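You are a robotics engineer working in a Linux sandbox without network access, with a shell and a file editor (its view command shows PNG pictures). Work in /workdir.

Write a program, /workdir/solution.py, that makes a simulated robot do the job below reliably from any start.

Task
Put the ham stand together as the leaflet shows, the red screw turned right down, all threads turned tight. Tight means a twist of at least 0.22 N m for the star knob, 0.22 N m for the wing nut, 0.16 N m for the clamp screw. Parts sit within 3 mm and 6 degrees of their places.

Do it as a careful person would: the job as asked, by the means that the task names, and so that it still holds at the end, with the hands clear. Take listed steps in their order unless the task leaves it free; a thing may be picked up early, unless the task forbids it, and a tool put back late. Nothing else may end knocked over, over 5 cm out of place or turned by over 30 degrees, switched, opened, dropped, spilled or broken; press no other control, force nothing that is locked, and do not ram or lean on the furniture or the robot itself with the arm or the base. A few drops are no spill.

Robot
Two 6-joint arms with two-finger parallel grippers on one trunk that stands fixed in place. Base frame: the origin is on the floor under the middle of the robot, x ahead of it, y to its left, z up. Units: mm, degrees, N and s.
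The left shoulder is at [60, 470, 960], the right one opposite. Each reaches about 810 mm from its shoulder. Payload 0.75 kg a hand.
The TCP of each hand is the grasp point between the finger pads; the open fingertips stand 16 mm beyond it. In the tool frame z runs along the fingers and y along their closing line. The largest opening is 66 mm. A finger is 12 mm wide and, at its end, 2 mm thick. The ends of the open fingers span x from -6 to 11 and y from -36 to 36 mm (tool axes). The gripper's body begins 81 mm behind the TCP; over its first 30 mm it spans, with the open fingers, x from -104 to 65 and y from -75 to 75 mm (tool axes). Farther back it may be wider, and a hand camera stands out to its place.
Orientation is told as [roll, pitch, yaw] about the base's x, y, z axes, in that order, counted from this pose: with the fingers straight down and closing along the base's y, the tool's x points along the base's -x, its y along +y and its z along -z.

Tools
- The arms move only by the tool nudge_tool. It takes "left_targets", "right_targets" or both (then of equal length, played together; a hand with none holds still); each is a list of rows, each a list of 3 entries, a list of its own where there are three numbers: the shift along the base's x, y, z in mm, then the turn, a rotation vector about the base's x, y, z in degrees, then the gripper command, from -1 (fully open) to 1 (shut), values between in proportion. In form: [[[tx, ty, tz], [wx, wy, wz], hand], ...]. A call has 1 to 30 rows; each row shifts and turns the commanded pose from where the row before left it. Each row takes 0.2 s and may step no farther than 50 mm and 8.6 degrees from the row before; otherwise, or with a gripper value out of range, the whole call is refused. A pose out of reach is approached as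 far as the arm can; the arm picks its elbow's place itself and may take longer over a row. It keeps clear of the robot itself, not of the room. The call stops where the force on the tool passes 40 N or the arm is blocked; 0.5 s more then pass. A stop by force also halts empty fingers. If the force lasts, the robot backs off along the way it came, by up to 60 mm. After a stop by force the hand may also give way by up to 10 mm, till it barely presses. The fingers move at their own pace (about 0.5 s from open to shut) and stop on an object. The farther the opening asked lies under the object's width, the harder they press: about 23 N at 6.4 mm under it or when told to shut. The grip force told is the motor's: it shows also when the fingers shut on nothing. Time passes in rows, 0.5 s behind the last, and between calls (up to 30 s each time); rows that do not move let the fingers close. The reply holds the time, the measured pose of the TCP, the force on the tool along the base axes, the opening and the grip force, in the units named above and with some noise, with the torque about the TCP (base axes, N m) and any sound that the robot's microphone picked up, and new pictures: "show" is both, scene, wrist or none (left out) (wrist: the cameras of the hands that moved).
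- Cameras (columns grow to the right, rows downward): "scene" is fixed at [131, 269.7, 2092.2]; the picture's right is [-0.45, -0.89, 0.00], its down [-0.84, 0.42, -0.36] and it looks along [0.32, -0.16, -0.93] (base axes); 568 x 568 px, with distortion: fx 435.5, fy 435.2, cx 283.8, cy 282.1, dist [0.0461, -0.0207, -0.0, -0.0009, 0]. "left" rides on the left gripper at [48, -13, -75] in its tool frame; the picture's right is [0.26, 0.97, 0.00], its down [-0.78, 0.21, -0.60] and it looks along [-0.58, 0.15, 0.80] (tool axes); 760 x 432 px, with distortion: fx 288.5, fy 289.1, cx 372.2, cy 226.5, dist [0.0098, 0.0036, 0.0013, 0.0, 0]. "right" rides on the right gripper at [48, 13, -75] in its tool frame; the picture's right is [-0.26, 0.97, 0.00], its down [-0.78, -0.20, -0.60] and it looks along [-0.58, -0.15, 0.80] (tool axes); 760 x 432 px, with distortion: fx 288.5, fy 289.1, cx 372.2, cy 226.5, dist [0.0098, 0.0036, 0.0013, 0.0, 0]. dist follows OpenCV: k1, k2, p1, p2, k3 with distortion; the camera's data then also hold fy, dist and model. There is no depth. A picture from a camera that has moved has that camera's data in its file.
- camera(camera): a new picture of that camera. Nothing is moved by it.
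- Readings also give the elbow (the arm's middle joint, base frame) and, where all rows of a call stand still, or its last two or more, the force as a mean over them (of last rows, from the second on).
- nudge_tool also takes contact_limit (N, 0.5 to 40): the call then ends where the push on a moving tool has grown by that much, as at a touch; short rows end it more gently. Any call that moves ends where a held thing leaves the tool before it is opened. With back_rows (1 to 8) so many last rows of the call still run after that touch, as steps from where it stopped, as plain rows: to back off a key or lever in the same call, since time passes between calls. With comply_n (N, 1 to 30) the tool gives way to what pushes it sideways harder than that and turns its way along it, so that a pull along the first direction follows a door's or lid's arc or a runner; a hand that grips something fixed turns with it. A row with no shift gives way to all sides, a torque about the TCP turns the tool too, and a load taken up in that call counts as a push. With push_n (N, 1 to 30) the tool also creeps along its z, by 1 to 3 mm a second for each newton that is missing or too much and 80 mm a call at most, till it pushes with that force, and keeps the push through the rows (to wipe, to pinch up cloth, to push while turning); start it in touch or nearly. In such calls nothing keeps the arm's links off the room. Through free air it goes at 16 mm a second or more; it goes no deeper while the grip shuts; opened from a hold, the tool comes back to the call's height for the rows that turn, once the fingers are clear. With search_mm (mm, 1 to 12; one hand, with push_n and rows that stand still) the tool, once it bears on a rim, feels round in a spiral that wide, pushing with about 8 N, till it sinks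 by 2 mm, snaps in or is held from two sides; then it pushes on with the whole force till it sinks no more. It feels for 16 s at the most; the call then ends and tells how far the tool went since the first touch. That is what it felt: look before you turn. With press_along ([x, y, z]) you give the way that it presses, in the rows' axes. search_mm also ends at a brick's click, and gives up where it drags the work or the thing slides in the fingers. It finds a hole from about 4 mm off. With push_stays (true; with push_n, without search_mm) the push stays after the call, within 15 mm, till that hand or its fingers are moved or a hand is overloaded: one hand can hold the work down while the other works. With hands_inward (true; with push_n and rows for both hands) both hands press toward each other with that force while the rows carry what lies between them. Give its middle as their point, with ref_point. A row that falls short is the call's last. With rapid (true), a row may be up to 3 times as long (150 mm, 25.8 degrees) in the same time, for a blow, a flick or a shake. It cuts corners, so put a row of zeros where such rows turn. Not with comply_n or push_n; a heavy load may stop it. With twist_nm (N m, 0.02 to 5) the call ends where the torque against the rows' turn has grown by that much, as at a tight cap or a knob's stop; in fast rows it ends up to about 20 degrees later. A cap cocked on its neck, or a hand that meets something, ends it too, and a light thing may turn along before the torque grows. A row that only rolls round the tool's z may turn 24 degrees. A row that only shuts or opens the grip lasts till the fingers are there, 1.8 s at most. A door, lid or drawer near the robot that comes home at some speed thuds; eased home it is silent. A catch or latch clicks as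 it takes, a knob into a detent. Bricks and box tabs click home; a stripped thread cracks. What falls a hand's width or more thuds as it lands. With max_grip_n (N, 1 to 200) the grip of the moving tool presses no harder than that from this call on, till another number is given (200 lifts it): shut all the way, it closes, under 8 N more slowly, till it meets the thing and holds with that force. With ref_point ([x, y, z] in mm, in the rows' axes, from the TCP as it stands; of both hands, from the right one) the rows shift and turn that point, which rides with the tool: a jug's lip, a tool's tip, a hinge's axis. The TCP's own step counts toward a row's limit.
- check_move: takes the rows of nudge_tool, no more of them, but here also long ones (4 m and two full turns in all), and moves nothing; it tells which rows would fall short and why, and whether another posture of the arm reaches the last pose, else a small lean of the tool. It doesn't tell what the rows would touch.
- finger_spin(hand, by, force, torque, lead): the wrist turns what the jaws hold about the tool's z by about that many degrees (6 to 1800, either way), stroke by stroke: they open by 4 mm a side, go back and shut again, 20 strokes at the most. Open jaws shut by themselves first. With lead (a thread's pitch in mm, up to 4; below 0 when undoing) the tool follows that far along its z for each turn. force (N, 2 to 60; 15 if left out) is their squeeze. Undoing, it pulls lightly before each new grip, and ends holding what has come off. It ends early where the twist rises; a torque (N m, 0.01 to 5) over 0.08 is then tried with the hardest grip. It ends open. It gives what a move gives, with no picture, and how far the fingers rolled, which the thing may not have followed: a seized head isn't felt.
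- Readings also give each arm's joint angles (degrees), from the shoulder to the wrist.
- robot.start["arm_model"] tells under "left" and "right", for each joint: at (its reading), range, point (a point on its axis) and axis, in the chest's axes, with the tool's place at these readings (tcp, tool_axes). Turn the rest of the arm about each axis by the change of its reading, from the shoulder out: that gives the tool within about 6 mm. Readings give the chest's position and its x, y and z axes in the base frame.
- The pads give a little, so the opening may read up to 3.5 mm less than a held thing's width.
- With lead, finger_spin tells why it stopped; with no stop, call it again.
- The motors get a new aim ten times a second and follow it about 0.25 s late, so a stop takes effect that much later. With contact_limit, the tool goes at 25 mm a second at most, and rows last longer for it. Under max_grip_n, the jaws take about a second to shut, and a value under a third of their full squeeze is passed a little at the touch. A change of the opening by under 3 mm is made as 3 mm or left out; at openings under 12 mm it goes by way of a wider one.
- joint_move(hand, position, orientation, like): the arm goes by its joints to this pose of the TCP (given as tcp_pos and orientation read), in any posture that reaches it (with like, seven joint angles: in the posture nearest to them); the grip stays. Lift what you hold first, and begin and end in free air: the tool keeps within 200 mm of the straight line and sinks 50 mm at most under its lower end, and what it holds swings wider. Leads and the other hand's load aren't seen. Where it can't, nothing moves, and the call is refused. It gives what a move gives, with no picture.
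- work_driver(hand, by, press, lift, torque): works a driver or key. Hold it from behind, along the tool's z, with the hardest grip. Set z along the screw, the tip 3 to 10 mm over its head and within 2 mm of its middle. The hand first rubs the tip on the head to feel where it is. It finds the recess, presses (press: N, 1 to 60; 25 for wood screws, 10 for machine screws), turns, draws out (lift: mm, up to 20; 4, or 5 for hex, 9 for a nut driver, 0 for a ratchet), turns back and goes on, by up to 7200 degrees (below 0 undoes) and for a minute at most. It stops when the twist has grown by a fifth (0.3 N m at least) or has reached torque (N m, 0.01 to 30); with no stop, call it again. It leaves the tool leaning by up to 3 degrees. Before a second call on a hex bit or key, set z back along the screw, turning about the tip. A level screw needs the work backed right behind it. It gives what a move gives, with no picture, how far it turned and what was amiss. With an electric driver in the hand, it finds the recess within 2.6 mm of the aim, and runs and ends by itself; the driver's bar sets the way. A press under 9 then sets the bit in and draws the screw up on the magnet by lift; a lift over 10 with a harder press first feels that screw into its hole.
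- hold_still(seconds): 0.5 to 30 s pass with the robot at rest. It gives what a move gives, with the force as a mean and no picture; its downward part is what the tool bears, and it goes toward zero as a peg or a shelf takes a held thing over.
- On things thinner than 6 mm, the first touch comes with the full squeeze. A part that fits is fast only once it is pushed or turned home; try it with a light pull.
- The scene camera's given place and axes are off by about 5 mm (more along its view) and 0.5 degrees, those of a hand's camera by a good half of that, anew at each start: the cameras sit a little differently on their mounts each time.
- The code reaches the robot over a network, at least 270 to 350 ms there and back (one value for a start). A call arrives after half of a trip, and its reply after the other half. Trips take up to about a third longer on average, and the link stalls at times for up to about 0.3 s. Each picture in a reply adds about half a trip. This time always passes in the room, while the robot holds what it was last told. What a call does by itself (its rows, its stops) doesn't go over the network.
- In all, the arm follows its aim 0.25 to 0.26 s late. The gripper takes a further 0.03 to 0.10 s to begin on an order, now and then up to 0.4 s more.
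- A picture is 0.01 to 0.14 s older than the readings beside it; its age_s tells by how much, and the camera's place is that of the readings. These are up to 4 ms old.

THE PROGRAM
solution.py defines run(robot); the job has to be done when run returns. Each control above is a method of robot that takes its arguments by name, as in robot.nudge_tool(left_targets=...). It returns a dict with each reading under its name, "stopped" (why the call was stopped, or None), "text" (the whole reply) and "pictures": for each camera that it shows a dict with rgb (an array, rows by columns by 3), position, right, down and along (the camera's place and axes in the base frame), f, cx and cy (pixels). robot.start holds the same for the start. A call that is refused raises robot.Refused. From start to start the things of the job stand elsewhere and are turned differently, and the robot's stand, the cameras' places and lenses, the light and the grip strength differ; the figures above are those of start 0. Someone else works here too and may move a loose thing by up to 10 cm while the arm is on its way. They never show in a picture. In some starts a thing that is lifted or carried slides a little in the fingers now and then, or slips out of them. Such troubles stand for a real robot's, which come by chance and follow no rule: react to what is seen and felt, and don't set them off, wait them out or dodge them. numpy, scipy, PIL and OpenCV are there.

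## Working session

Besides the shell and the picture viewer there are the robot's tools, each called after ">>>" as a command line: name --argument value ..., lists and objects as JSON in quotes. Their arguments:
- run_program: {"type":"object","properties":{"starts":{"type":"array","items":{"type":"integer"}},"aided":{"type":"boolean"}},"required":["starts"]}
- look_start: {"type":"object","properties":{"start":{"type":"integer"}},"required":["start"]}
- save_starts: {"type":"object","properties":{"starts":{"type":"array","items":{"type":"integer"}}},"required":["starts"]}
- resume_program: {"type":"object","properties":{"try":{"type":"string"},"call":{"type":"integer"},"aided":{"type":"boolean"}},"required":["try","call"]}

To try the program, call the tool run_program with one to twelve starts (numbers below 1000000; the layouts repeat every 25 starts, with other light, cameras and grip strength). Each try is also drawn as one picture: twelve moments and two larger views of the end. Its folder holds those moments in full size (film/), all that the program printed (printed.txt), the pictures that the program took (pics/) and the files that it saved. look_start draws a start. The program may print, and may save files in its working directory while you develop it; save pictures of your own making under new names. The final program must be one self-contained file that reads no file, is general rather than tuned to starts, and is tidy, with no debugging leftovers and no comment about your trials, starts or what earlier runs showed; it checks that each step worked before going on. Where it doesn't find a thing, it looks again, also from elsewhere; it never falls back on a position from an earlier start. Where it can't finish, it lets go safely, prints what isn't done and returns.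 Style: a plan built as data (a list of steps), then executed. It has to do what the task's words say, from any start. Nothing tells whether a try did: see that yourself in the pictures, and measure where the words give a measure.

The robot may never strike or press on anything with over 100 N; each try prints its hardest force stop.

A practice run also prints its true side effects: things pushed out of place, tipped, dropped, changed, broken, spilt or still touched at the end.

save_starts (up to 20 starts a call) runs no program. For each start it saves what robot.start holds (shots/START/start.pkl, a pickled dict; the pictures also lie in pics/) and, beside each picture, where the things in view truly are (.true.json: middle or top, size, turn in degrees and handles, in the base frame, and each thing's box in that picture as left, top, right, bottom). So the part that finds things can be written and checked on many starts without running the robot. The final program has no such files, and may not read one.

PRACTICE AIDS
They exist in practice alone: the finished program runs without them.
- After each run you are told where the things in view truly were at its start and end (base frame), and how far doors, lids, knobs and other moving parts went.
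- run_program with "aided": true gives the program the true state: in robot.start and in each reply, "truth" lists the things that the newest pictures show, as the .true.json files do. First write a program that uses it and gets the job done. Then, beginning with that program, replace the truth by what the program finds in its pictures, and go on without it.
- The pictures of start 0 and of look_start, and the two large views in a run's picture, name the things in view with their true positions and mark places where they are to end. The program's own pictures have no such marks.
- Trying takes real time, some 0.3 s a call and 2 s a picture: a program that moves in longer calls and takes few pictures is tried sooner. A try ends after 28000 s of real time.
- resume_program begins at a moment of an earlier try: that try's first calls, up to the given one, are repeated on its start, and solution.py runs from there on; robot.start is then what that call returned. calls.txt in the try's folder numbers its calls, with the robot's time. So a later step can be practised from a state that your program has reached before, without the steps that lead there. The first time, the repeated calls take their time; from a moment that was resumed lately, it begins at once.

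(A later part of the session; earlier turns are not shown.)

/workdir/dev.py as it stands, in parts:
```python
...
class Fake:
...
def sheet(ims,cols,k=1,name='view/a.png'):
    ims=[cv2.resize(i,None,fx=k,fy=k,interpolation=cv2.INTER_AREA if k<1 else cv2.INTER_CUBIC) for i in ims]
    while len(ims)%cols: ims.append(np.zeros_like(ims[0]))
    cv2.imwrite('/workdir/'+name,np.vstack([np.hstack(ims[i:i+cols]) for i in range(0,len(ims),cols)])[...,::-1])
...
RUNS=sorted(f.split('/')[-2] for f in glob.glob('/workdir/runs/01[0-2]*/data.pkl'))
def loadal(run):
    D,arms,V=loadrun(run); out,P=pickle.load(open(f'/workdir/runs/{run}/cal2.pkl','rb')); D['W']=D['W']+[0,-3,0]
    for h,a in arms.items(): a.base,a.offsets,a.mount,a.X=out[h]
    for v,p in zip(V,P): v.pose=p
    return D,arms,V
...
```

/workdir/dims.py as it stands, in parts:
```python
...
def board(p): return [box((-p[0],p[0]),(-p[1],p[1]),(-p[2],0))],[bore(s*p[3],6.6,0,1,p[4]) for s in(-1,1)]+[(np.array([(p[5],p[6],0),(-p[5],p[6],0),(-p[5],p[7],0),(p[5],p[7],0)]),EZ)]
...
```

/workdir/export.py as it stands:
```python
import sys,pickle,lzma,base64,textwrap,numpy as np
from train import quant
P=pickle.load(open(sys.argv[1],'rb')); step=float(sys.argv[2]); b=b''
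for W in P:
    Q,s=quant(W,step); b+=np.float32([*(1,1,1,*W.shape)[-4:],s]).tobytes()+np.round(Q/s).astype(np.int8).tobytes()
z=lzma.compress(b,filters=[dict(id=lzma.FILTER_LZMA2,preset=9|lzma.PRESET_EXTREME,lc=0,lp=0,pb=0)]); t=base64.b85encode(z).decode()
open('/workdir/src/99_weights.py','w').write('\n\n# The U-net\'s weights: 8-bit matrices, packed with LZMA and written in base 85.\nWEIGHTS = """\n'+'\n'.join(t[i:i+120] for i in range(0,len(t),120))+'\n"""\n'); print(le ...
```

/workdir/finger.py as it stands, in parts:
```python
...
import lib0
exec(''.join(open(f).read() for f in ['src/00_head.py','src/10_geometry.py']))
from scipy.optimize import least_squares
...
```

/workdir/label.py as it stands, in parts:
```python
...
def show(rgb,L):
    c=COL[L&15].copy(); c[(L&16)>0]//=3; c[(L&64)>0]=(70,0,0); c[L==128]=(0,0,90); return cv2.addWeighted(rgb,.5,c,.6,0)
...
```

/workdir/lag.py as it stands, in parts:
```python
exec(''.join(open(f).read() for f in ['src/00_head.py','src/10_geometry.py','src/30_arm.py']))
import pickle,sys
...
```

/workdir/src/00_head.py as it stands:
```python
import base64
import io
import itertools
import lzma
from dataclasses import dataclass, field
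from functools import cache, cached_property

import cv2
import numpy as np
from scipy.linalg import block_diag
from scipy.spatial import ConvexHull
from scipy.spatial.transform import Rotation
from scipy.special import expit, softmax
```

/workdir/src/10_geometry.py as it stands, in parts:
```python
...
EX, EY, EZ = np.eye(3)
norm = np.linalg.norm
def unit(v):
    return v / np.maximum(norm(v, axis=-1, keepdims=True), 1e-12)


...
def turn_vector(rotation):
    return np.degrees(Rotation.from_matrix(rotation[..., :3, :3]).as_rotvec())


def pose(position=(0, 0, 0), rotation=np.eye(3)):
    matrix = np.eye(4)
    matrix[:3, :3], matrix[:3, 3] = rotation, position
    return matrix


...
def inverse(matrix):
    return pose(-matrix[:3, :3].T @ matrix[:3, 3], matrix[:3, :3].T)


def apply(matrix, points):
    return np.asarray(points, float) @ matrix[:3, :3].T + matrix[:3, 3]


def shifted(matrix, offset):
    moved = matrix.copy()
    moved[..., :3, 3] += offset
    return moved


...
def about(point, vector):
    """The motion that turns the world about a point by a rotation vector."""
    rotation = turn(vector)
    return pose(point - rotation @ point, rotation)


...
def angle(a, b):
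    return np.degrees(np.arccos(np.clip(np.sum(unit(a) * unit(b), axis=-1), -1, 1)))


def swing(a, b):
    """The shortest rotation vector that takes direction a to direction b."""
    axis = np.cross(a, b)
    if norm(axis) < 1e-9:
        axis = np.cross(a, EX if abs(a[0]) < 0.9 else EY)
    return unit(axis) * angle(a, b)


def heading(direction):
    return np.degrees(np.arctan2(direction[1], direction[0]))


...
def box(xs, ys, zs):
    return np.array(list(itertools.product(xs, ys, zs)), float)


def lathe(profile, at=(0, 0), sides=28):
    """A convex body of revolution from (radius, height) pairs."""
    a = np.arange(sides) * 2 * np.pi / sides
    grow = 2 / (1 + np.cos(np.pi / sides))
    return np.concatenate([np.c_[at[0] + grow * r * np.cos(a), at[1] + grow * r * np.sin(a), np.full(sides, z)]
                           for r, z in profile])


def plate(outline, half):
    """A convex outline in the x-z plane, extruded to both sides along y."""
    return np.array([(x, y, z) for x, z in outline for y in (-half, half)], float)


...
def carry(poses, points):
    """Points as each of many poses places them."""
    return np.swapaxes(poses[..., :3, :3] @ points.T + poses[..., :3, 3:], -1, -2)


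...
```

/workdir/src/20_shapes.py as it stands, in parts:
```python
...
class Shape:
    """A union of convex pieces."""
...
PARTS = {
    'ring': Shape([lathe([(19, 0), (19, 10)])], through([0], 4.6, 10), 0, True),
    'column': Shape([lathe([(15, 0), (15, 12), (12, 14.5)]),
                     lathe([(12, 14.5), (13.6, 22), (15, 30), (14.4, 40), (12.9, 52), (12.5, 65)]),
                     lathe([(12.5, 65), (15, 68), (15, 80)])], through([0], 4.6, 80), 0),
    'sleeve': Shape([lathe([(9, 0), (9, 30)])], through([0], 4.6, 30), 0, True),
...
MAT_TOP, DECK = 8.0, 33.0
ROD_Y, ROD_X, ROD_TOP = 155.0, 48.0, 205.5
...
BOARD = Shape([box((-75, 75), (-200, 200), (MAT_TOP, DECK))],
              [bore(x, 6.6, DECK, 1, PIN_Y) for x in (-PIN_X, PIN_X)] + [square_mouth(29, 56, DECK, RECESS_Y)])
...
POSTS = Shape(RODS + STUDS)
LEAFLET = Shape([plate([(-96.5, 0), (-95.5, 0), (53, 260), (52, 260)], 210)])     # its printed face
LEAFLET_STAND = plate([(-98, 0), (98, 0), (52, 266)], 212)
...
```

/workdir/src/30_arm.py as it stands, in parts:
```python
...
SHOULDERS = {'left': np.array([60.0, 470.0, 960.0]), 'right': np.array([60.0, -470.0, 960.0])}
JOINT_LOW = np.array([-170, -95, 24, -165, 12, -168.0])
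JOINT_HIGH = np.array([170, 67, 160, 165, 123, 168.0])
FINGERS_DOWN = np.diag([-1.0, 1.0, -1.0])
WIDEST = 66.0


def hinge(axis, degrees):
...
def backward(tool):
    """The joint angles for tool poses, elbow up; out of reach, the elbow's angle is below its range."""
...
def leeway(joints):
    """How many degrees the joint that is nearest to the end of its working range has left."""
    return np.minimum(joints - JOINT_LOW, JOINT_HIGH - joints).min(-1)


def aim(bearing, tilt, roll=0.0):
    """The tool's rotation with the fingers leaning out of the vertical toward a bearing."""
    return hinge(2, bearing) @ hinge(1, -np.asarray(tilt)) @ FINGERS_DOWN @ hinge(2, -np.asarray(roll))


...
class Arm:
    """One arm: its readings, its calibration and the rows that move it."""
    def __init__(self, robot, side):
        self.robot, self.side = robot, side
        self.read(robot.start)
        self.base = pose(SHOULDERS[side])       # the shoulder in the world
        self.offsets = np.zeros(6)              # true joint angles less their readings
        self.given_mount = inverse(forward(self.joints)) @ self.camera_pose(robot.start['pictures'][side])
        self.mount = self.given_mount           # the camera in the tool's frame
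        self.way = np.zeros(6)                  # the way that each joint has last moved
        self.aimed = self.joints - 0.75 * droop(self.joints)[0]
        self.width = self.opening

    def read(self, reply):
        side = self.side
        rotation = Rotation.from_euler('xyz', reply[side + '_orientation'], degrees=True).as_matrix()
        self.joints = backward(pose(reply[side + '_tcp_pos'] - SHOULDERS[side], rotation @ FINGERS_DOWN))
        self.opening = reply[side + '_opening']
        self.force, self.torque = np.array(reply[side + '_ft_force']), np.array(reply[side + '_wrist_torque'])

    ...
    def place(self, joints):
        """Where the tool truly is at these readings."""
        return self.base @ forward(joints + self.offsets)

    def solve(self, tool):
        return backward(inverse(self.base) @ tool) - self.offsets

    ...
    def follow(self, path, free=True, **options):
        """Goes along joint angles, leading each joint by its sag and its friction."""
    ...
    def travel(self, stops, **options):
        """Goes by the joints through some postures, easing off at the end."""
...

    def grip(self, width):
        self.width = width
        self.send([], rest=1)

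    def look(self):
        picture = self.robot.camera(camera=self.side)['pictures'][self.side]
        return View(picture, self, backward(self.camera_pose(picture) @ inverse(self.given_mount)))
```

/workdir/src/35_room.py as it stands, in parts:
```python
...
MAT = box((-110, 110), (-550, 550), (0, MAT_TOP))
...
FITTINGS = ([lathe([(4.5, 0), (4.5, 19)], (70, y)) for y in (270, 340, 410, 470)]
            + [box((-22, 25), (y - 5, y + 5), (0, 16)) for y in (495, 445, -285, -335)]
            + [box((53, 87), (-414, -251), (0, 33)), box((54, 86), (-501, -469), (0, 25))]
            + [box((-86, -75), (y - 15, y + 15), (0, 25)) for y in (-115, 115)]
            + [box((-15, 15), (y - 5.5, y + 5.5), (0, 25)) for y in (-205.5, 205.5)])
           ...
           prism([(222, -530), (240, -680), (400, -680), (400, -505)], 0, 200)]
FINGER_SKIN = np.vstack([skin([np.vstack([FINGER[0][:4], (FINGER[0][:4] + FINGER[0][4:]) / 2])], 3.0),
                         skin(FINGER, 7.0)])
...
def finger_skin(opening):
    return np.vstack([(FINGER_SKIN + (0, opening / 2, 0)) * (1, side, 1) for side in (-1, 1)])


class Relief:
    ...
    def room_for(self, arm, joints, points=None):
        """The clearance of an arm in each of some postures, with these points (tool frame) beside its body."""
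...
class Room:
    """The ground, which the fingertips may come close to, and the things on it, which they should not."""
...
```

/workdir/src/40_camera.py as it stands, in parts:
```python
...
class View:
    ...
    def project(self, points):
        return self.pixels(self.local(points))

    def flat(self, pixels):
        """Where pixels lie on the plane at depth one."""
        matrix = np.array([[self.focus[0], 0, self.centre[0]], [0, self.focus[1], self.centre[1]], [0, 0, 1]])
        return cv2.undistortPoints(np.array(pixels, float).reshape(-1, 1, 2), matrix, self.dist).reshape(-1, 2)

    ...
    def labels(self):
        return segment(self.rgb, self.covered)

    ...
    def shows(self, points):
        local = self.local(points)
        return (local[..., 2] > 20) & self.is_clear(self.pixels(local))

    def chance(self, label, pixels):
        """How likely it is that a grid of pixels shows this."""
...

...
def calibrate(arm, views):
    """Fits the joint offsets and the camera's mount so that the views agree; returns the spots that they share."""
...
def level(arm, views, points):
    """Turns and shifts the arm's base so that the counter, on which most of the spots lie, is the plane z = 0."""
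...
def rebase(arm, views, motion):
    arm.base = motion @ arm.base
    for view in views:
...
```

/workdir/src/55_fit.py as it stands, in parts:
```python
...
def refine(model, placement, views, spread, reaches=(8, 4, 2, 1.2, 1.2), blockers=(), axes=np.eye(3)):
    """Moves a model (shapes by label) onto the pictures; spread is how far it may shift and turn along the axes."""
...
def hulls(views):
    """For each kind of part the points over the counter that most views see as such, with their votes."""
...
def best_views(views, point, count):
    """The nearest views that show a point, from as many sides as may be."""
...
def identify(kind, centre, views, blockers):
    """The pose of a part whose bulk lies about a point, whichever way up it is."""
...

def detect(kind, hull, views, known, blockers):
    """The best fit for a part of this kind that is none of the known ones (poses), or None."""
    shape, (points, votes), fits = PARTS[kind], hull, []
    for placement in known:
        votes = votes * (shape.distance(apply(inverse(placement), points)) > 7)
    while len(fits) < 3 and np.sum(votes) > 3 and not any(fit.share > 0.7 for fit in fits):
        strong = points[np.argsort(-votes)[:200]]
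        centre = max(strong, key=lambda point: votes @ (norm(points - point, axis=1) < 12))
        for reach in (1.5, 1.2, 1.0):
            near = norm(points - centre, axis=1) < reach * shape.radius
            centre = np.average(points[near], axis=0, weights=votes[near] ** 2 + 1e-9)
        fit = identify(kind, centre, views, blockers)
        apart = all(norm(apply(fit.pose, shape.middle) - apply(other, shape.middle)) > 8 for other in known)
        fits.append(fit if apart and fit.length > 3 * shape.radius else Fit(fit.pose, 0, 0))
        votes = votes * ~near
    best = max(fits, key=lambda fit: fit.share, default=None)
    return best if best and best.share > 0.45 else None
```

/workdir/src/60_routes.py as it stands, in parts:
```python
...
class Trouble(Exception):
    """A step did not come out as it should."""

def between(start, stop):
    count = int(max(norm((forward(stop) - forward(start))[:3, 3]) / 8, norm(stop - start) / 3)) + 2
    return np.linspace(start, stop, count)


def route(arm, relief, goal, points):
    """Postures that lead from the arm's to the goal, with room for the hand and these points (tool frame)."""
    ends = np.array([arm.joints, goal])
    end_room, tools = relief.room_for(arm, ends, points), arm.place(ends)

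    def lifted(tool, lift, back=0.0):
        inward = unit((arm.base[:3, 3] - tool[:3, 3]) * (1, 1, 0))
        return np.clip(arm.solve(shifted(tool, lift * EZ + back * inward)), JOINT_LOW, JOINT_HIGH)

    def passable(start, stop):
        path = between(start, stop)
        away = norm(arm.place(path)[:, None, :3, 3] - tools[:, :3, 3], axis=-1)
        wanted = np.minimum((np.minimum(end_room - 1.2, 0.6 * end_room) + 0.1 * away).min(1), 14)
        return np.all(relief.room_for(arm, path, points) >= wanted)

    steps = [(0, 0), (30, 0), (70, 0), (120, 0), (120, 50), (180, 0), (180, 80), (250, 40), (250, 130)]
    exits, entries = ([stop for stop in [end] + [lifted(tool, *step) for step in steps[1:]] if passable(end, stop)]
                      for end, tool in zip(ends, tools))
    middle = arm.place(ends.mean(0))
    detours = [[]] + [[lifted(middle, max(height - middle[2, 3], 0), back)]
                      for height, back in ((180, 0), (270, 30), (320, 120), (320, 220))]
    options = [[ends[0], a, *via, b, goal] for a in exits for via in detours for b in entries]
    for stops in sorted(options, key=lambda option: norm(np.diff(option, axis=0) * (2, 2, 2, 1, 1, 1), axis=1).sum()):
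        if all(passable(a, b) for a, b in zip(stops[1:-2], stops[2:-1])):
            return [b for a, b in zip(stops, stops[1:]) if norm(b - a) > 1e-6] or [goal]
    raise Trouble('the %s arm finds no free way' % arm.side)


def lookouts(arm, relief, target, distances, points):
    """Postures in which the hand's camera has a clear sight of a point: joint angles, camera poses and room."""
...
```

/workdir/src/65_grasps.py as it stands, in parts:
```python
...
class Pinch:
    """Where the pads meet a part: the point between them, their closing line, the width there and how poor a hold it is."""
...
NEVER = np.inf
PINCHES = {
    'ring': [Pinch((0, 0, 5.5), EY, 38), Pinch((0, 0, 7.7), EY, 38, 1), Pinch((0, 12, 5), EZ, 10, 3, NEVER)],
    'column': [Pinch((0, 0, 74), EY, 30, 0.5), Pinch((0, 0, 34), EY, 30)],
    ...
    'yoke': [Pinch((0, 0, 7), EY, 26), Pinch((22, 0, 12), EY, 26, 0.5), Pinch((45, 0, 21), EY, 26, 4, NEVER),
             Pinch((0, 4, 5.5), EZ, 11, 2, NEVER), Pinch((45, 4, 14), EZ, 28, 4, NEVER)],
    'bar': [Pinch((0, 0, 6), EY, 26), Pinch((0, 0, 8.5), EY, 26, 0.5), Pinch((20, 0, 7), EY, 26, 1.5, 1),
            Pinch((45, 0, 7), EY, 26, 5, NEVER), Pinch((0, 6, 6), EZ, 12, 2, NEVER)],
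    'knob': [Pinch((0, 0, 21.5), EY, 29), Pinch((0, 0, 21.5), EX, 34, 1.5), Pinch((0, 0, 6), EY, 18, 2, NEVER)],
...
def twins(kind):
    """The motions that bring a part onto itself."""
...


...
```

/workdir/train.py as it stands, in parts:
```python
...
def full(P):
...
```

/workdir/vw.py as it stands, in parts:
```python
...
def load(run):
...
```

```bash
cd /workdir; python - <<'E'
def sub(f,a,b):
    s=open(f).read(); assert a in s,(f,a); open(f,'w').write(s.replace(a,b))
f='src/65_grasps.py'
sub(f,"Pinch((0, 4, 5.5), EZ, 11, 2, NEVER)","Pinch((0, 4, 5.5), EZ, 11, 2, 2)")
sub(f,"Pinch((0, 6, 6), EZ, 12, 2, NEVER)","Pinch((0, 6, 6), EZ, 12, 2, 2)")
sub(f,"Pinch((0, 12, 5), EZ, 10, 3, NEVER)","Pinch((0, 14, 5), EZ, 10, 3, 2)")
sub('src/30_arm.py','''    def grip(self, width):
''','''    def wrist_fix(self, joints, points, goals, weights):
        """Joint angles, changed at the wrist alone, that bring some points of the tool nearest to their goals."""
        placed = carry(self.place(joints + np.r_[np.zeros((1, 6)), 0.1 * np.eye(6)[3:]]), points) @ weights
        slope = (placed[1:] - placed[0]).reshape(3, -1) / 0.1
        step = np.linalg.solve(slope @ slope.T + 0.1 * np.eye(3), slope @ (goals @ weights - placed[0]).ravel())
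        return joints + np.r_[0, 0, 0, step]

    def trim(self, goal, points, weights, tolerance=0.4):
        """Makes up for what friction has left undone, with the finer joints of the wrist where these are enough."""
        goals = apply(goal, points)

        def miss(joints):
            return norm((apply(self.place(joints), points) - goals) @ weights, axis=1).max()

        for _ in range(6):
            if miss(self.joints) > tolerance:
                fixed = self.wrist_fix(self.joints, points, goals, weights)
                self.follow([fixed if miss(fixed) < 0.85 * tolerance else self.solve(goal)])

    def relax(self):
        """Takes the push off what the hand touches."""
        self.way[:] = 0
        self.follow([self.joints], free=False)

    def grip(self, width):
''')
E
cat > src/70_bench.py <<'E'


# ---------------------------------------------------------------------------------------------
# What is known of the workplace, and the looks that find it out.
# ---------------------------------------------------------------------------------------------
KIT = {'foot': 1, 'nut': 2, 'cradle': 1, 'dish': 1, 'pin': 2, 'ring': 2, 'column': 2, 'yoke': 1, 'sleeve': 2, 'bar': 1,
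       'knob': 2, 'screw': 1}
STAND = {'board': BOARD, 'post': POSTS}
UNSURVEYED = ([box((-130, 232), (200, 600), (0, 100)), box((-130, 232), (-660, -50), (0, 85)),
               plate([(125, 0), (390, 0), (300, 270)], 290) - 160 * EY]
              + [lathe([(14, 0), (14, ROD_TOP + 10)], (x, ROD_Y)) for x in (-ROD_X, ROD_X)])
# The left arm's survey: the spot looked at, the bearing from the arm's own and the tilt; the right one's is mirrored.
SURVEY = [(120, 560, 0, 10), (-40, 520, 35, -10), (-20, 380, -30, -10), (130, 400, 20, 20), (110, 250, -35, 25),
          (-30, 250, 25, 0), (40, 150, 10, 25), (0, 60, -15, 20), (30, -20, 15, 40), (-20, 130, -40, 30),
          (60, 330, -60, 15), (60, 450, 55, 25)]
GOOD_FIT = 0.55


@dataclass(eq=False)
class Part:
    kind: str
    pose: np.ndarray
    seated: bool = False

    @property
    def shape(self):
        return PARTS[self.kind]

    @property
    def centre(self):
        return apply(self.pose, self.shape.middle)


def board_centre(views, around, reach):
    """Where the views together show most of a board's top."""
    grid = np.moveaxis(np.mgrid[-reach - 80:reach + 80:3, -reach - 210:reach + 210:3, DECK:DECK + 1][..., 0], 0, -1) + around
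    evidence = sum(view.shows(grid) * (view.chance('board', view.project(grid)) - 0.4) for view in views)
    score = cv2.blur(evidence, (133, 50), borderType=cv2.BORDER_CONSTANT)
    if score.max() < 0.15:
        raise Trouble('the board is not in sight')
    return grid[np.unravel_index(score.argmax(), score.shape)] - DECK * EZ


def settled(kind, placement):
    """A part's pose without the slight tilt that a fit gives to what in truth lies flat."""
    shape, up = PARTS[kind], placement[2, :3]
    lies = [EZ, -EZ] + ([EY, -EY] if shape.symmetry else [unit(up * (1, 1, 0) + 1e-9)])
    nearest = min(lies, key=lambda lie: angle(lie, up))
    if np.radians(angle(nearest, up)) * shape.radius > 0.9:
        return placement
    return about(apply(placement, shape.middle), swing(placement[:3, :3] @ nearest, EZ)) @ placement


class Bench:
    def __init__(self, robot):
        self.arms = [Arm(robot, side) for side in SHOULDERS]
        self.parts, self.board, self.scenery, self.busy = [], np.eye(4), UNSURVEYED, None

    def room(self, without=None):
        return Room(self.scenery + [apply(self.board, piece) for piece in POSTS.pieces]
                    + [apply(part.pose, piece) for part in self.parts if part is not without for piece in part.shape.pieces])

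    def blockers(self, near, without=None):
        """What may hide something at this point."""
        return ([(part.shape, part.pose) for part in self.parts if part is not without and norm(part.centre - near) < 220]
                + [(FURNITURE, np.eye(4))] + [(shape, self.board) for shape in STAND.values() if without is not None])

    def go(self, arm, goal, room, load=np.zeros((0, 3)), opening=None):
        """Takes an arm to a posture, the other one having made way."""
        if self.busy not in (None, arm):
            self.park()
        self.busy, points = arm, np.vstack([finger_skin(arm.opening), finger_skin(opening or arm.opening), load])
        stops = route(arm, room.whole, goal, points)
        arm.width = opening or arm.width
        if not arm.travel(stops):
            raise Trouble('the %s arm was stopped on its way' % arm.side)

    def park(self):
        if self.busy:
            self.go(self.busy, self.busy.parked, self.room())
            self.busy = None

    def find_board(self):
        """Lifts both hands well over the counter and looks for the board from there."""
        views = []
        for arm in self.arms:
            arm.travel([np.clip(arm.solve(shifted(arm.tool, 50 * EZ)), JOINT_LOW, JOINT_HIGH), arm.parked])
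        for arm in self.arms:
            for bearing in (10, 35, 60):
                arm.travel([backward(pose([290, 0, 235], aim(0, 15))) - arm.hand * bearing * np.eye(6)[0]])
                views.append(arm.look())
            arm.travel([arm.parked])
        centre = board_centre(views, np.array([480, 80, COUNTER]), 300)
        for arm in self.arms:
            rebase(arm, [], pose(-centre))

    def sweep(self, arm):
        """Views of all that lies on an arm's side of the counter."""
        room, views = self.room(), []
        for x, y, bearing, tilt in SURVEY:
            target = np.array([x, arm.hand * y, 0.0])
            for more in range(0, 60, 5):
                rotation = aim(heading(target - arm.base[:3, 3]) + arm.hand * bearing, tilt + more)
                sight = rotation @ arm.mount[:3, :3] @ unit(np.array([0, -0.42, 1]))
                eye = target + sight / sight[2] * ((275 if y > 330 else 330) - 1.5 * more)
                joints = arm.solve(pose(eye - rotation @ arm.mount[:3, 3], rotation))
                if leeway(joints) > 0 and room.whole.room_for(arm, joints[None], finger_skin(WIDEST))[0] > 13:
                    with suppress(NoWay):
                        self.go(arm, joints, room, opening=WIDEST)
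                        views.append(arm.look())
                    break
        return views

    def survey(self):
        """Calibrates both arms on the board and finds the leaflet and the parts."""
        self.find_board()
        views = []
        for arm in self.arms:
            own = self.sweep(arm)
            level(arm, own, calibrate(arm, own))
            fit = refine(STAND, pose(board_centre(own, np.zeros(3), 60)), own, (9, 9, 0.3, 0.03, 0.03, 2), (10, 6, 3, 2, 1.2, 1.2))
            if fit.share < 0.4:
                raise Trouble('the board is not where it seemed to be')
            rebase(arm, own, inverse(fit.pose))
            views += own
        self.scenery = [apply(find_leaflet(views), LEAFLET_STAND)]
        self.spot(KIT, views)

    def spot(self, kinds, views):
        """Adds the missing parts of these kinds that the views show."""
        found = hulls(views)
        for kind in sorted(kinds, key=lambda kind: -PARTS[kind].radius):
            while len(known := [part.pose for part in self.parts if part.kind == kind]) < KIT[kind]:
                fit = detect(kind, found[kind], views, known, lambda near: self.blockers(near, kind))
                if not fit:
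                    break
                self.parts.append(Part(kind, settled(kind, fit.pose)))

    def look_at(self, arm, target, distances, unlike, room, load=np.zeros((0, 3))):
        """A view of a point, from well aside of some other places; None if the arm has no such outlook."""
        joints, cameras, space = lookouts(arm, room.whole, target, distances, np.vstack([finger_skin(arm.opening), load]))
        sights = target - cameras[:, :3, 3]
        apart = np.min([angle(sights, target - eye) for eye in unlike] + [np.full(len(joints), 50)], axis=0)
        costs = norm((joints - arm.joints) * (1, 1, 1, 0.5, 0.5, 0.5), axis=1) / 8 - apart + norm(sights, axis=1) / 6 - space
        for k in np.argsort(costs)[:3]:
            with suppress(NoWay):
                self.go(arm, joints[k], room, load)
                return arm.look()

    def locate(self, part, views):
        """Fits a part anew where it is thought to be; tells whether it is there."""
        blockers = self.blockers(part.centre, part)
        fit = refine({part.kind: part.shape}, part.pose, views, (5, 5, 3, 8, 8, 12), (6, 3, 2, 1.2, 1.2), blockers)
        if fit.share < GOOD_FIT + 0.15:
            fit = max(fit, identify(part.kind, apply(fit.pose, part.shape.bulk), views, blockers), key=lambda f: f.share - 0.06 * (f is not fit))
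        if fit.share > GOOD_FIT and fit.length > 3 * part.shape.radius:
            part.pose = settled(part.kind, fit.pose)
            return True
        return False
E
python - <<'E'
def sub(f,a,b):
    s=open(f).read(); assert a in s,(f,a); open(f,'w').write(s.replace(a,b))
import os; os.chdir('/workdir')
sub('src/00_head.py','from dataclasses','from contextlib import suppress\nfrom dataclasses')
sub('src/60_routes.py','''def between(''','''class NoWay(Trouble):
    """Something stands between the arm and its goal."""


def between(''')
sub('src/60_routes.py',"raise Trouble('the %s arm finds","raise NoWay('the %s arm finds")
sub('src/30_arm.py',"WIDEST = 66.0\n","WIDEST = 66.0\nCOUNTER = 900.0\n")
sub('src/30_arm.py',"        self.width = self.opening\n","        self.width = self.opening\n        self.hand = 1 if side == 'left' else -1\n        self.parked = backward(pose([190, 0, 200], aim(0, 0))) + 60 * self.hand * np.eye(6)[0]\n")
sub('src/35_room.py',"FINGER_SKIN = ","FURNITURE = Shape([MAT] + FITTINGS[4:10])\nFINGER_SKIN = ")
sub('src/55_fit.py',"def detect(kind, hull, views, known, blockers):","def detect(kind, hull, views, known, blockers_near):")
sub('src/55_fit.py',"fit = identify(kind, centre, views, blockers)","fit = identify(kind, centre, views, blockers_near(centre))")
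open('src/55_fit.py','a').write('''

def find_leaflet(views):
    """The pose of the leaflet's stand behind the board."""
    views = sorted(views, key=lambda view: -view.labels['leaflet'].sum(dtype=int))[:8]
    fits = [refine({'leaflet': LEAFLET}, pose((260, y, 0)), views, (40, 60, 0.1, 0.01, 0.01, 10), (50, 30, 16, 8, 4))
            for y in (-190, -120)]
    return max(fits, key=lambda fit: fit.share).pose
''')
E
cat > tper.py <<'E'
from dev import *
cv2.setNumThreads(1)
def perr(kind,A,B):
    sh=PARTS[kind]; d=apply(A,sh.middle)-apply(B,sh.middle)
    return norm(d),(angle(A[:3,2],B[:3,2]*np.sign(A[:3,2]@B[:3,2] if sh.flips else 1)) if not sh.symmetry else norm(turn_vector(inverse(B)@A@twins(kind)),axis=1).min())
if __name__=='__main__':
  for run in [r for r in RUNS if r[-2:] in sys.argv[1].split(',') or sys.argv[1]=='all']:
    D,arms,V=loadal(run); P=pickle.load(open(f'runs/{run}/parts1.pkl','rb')); TL=pickle.load(open(f'runs/{run}/leaf2.pkl','rb'))
    S=[v for v in V if v.shot['kind']=='survey']; t=time.time(); [v.labels for v in S]; t1=time.time()-t
    b=Bench(Fake(D['start'])); b.arms=list(arms.values()); o=[]
    for a in b.arms:
        own=[v for v in S if v.arm is a]; c=board_centre(own,np.array([20,-15,0.]),60); f=refine(STAND,pose(c),own,(9,9,.3,.03,.03,2),(10,6,3,2,1.2,1.2)); o+=[c[:2],f.pose[:3,3],turn_vector(f.pose)[2].round(2),round(f.share,2)]
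    t=time.time(); L=find_leaflet(S); print(run,'net %.1fs'%t1,*o,'leaf',(L-TL)[:2,3].round(),'%.1fs'%(time.time()-t))
    t=time.time(); b.spot(KIT,S); o=[]
    for q in b.parts:
        C=[p for p in P if p['kind']==q.kind]; e=min([perr(q.kind,q.pose,p['pose']) for p in C],default=(99,99)); f=refine({q.kind:q.shape},q.pose,best_views(S,q.centre,6),[.01]*6,(1.2,),b.blockers(q.centre,q))
        o.append('%s %.1f/%.0f/%.2f'%(q.kind,*e,f.share)+(str(q.centre.round()) if e[0]>5 else ''))
    print('  ',', '.join(o),'MISSING',[k for k in KIT if sum(p.kind==k for p in b.parts)<KIT[k]],'%.0fs'%(time.time()-t),flush=True)
E
export OPENBLAS_NUM_THREADS=1; cp net1.pkl n_tmp.pkl; python export.py n_tmp.pkl 0.1; python tper.py 27,40; cat train1.log
```

```text
108417 96335
011_start27 net 3.3s [0. 3.] [-0.01  0.16 -0.09] 0.06 0.57 [ 0. -9.] [-0.14 -0.9   0.26] 0.05 0.55 leaf [-2. -1.] 0.1s
   yoke 0.6/1/0.87, bar 1.0/4/0.53, foot 19.6/172/0.57[  -1. -310.    9.], column 0.3/0/0.78, column 1.2/0/0.69, pin 10.9/8/0.53[  68. -271.   35.], screw 2.4/10/0.58, knob 3.3/0/0.60, knob 8.4/25/0.71[ 64. 241.  13.], ring 3.0/12/0.65, ring 0.5/7/0.55, sleeve 1.0/6/0.47, sleeve 2.2/4/0.46 MISSING ['nut', 'cradle', 'dish', 'pin'] 30s
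012_start40 net 4.1s [0. 3.] [-0.35  0.71  0.52] -0.15 0.55 [ 0. -9.] [ 0.16 -1.09  0.31] -0.11 0.5 leaf [-2. -2.] 0.1s
   yoke 1.5/1/0.76, bar 0.4/7/0.53, foot 1.6/1/0.67, dish 27.7/178/0.34[ -75. -492.   38.], cradle 3.3/5/0.44, column 0.7/0/0.74, column 0.2/0/0.89, pin 1.6/0/0.44, pin 31.8/37/0.74[  69. -312.   17.], screw 1.5/27/0.49, ring 2.0/3/0.62, ring 6.5/18/0.75[-18. 344.   9.], sleeve 1.1/0/0.48, sleeve 24.6/39/0.45[ -0. 581.  -8.] MISSING ['nut', 'knob'] 26s
params 107217
2000 [1.1855 0.0708] [0.4678 0.0297] 379
4000 [0.8613 0.0467] [0.4155 0.0238] 731
6000 [0.7773 0.0425] [0.3448 0.024 ] 1067
8000 [0.7374 0.0378] [0.3352 0.024 ] 1442
10000 [0.7132 0.0379] [0.3248 0.0207] 1977
12000 [0.7008 0.0374] [0.3466 0.0209] 2523
```

```bash
cd /workdir; cat > tseg.py <<'E'
from label import *
def seg_img(v):
    L=np.argmax([v.labels[l] for l in LABELS[:-1]],0).astype(np.uint8)|(16*(v.labels['hole']>128)).astype(np.uint8); L=cv2.resize(L,None,fx=2,fy=2,interpolation=0); L[v.covered>0]=128; return L
if __name__=='__main__':
    run=[r for r in RUNS if r.endswith(sys.argv[1])][0]; D,arms,V=loadal(run); ims=[]
    for i in eval(sys.argv[2]): v=[v for v in V if v.arm][i]; ims+=[v.rgb,show(v.rgb,seg_img(v))]
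    sheet(ims,2)
E
rm -f view/*.png; export OPENBLAS_NUM_THREADS=1; python tseg.py 27 '[4,16,17,33]'
```

```text
(no output)
```

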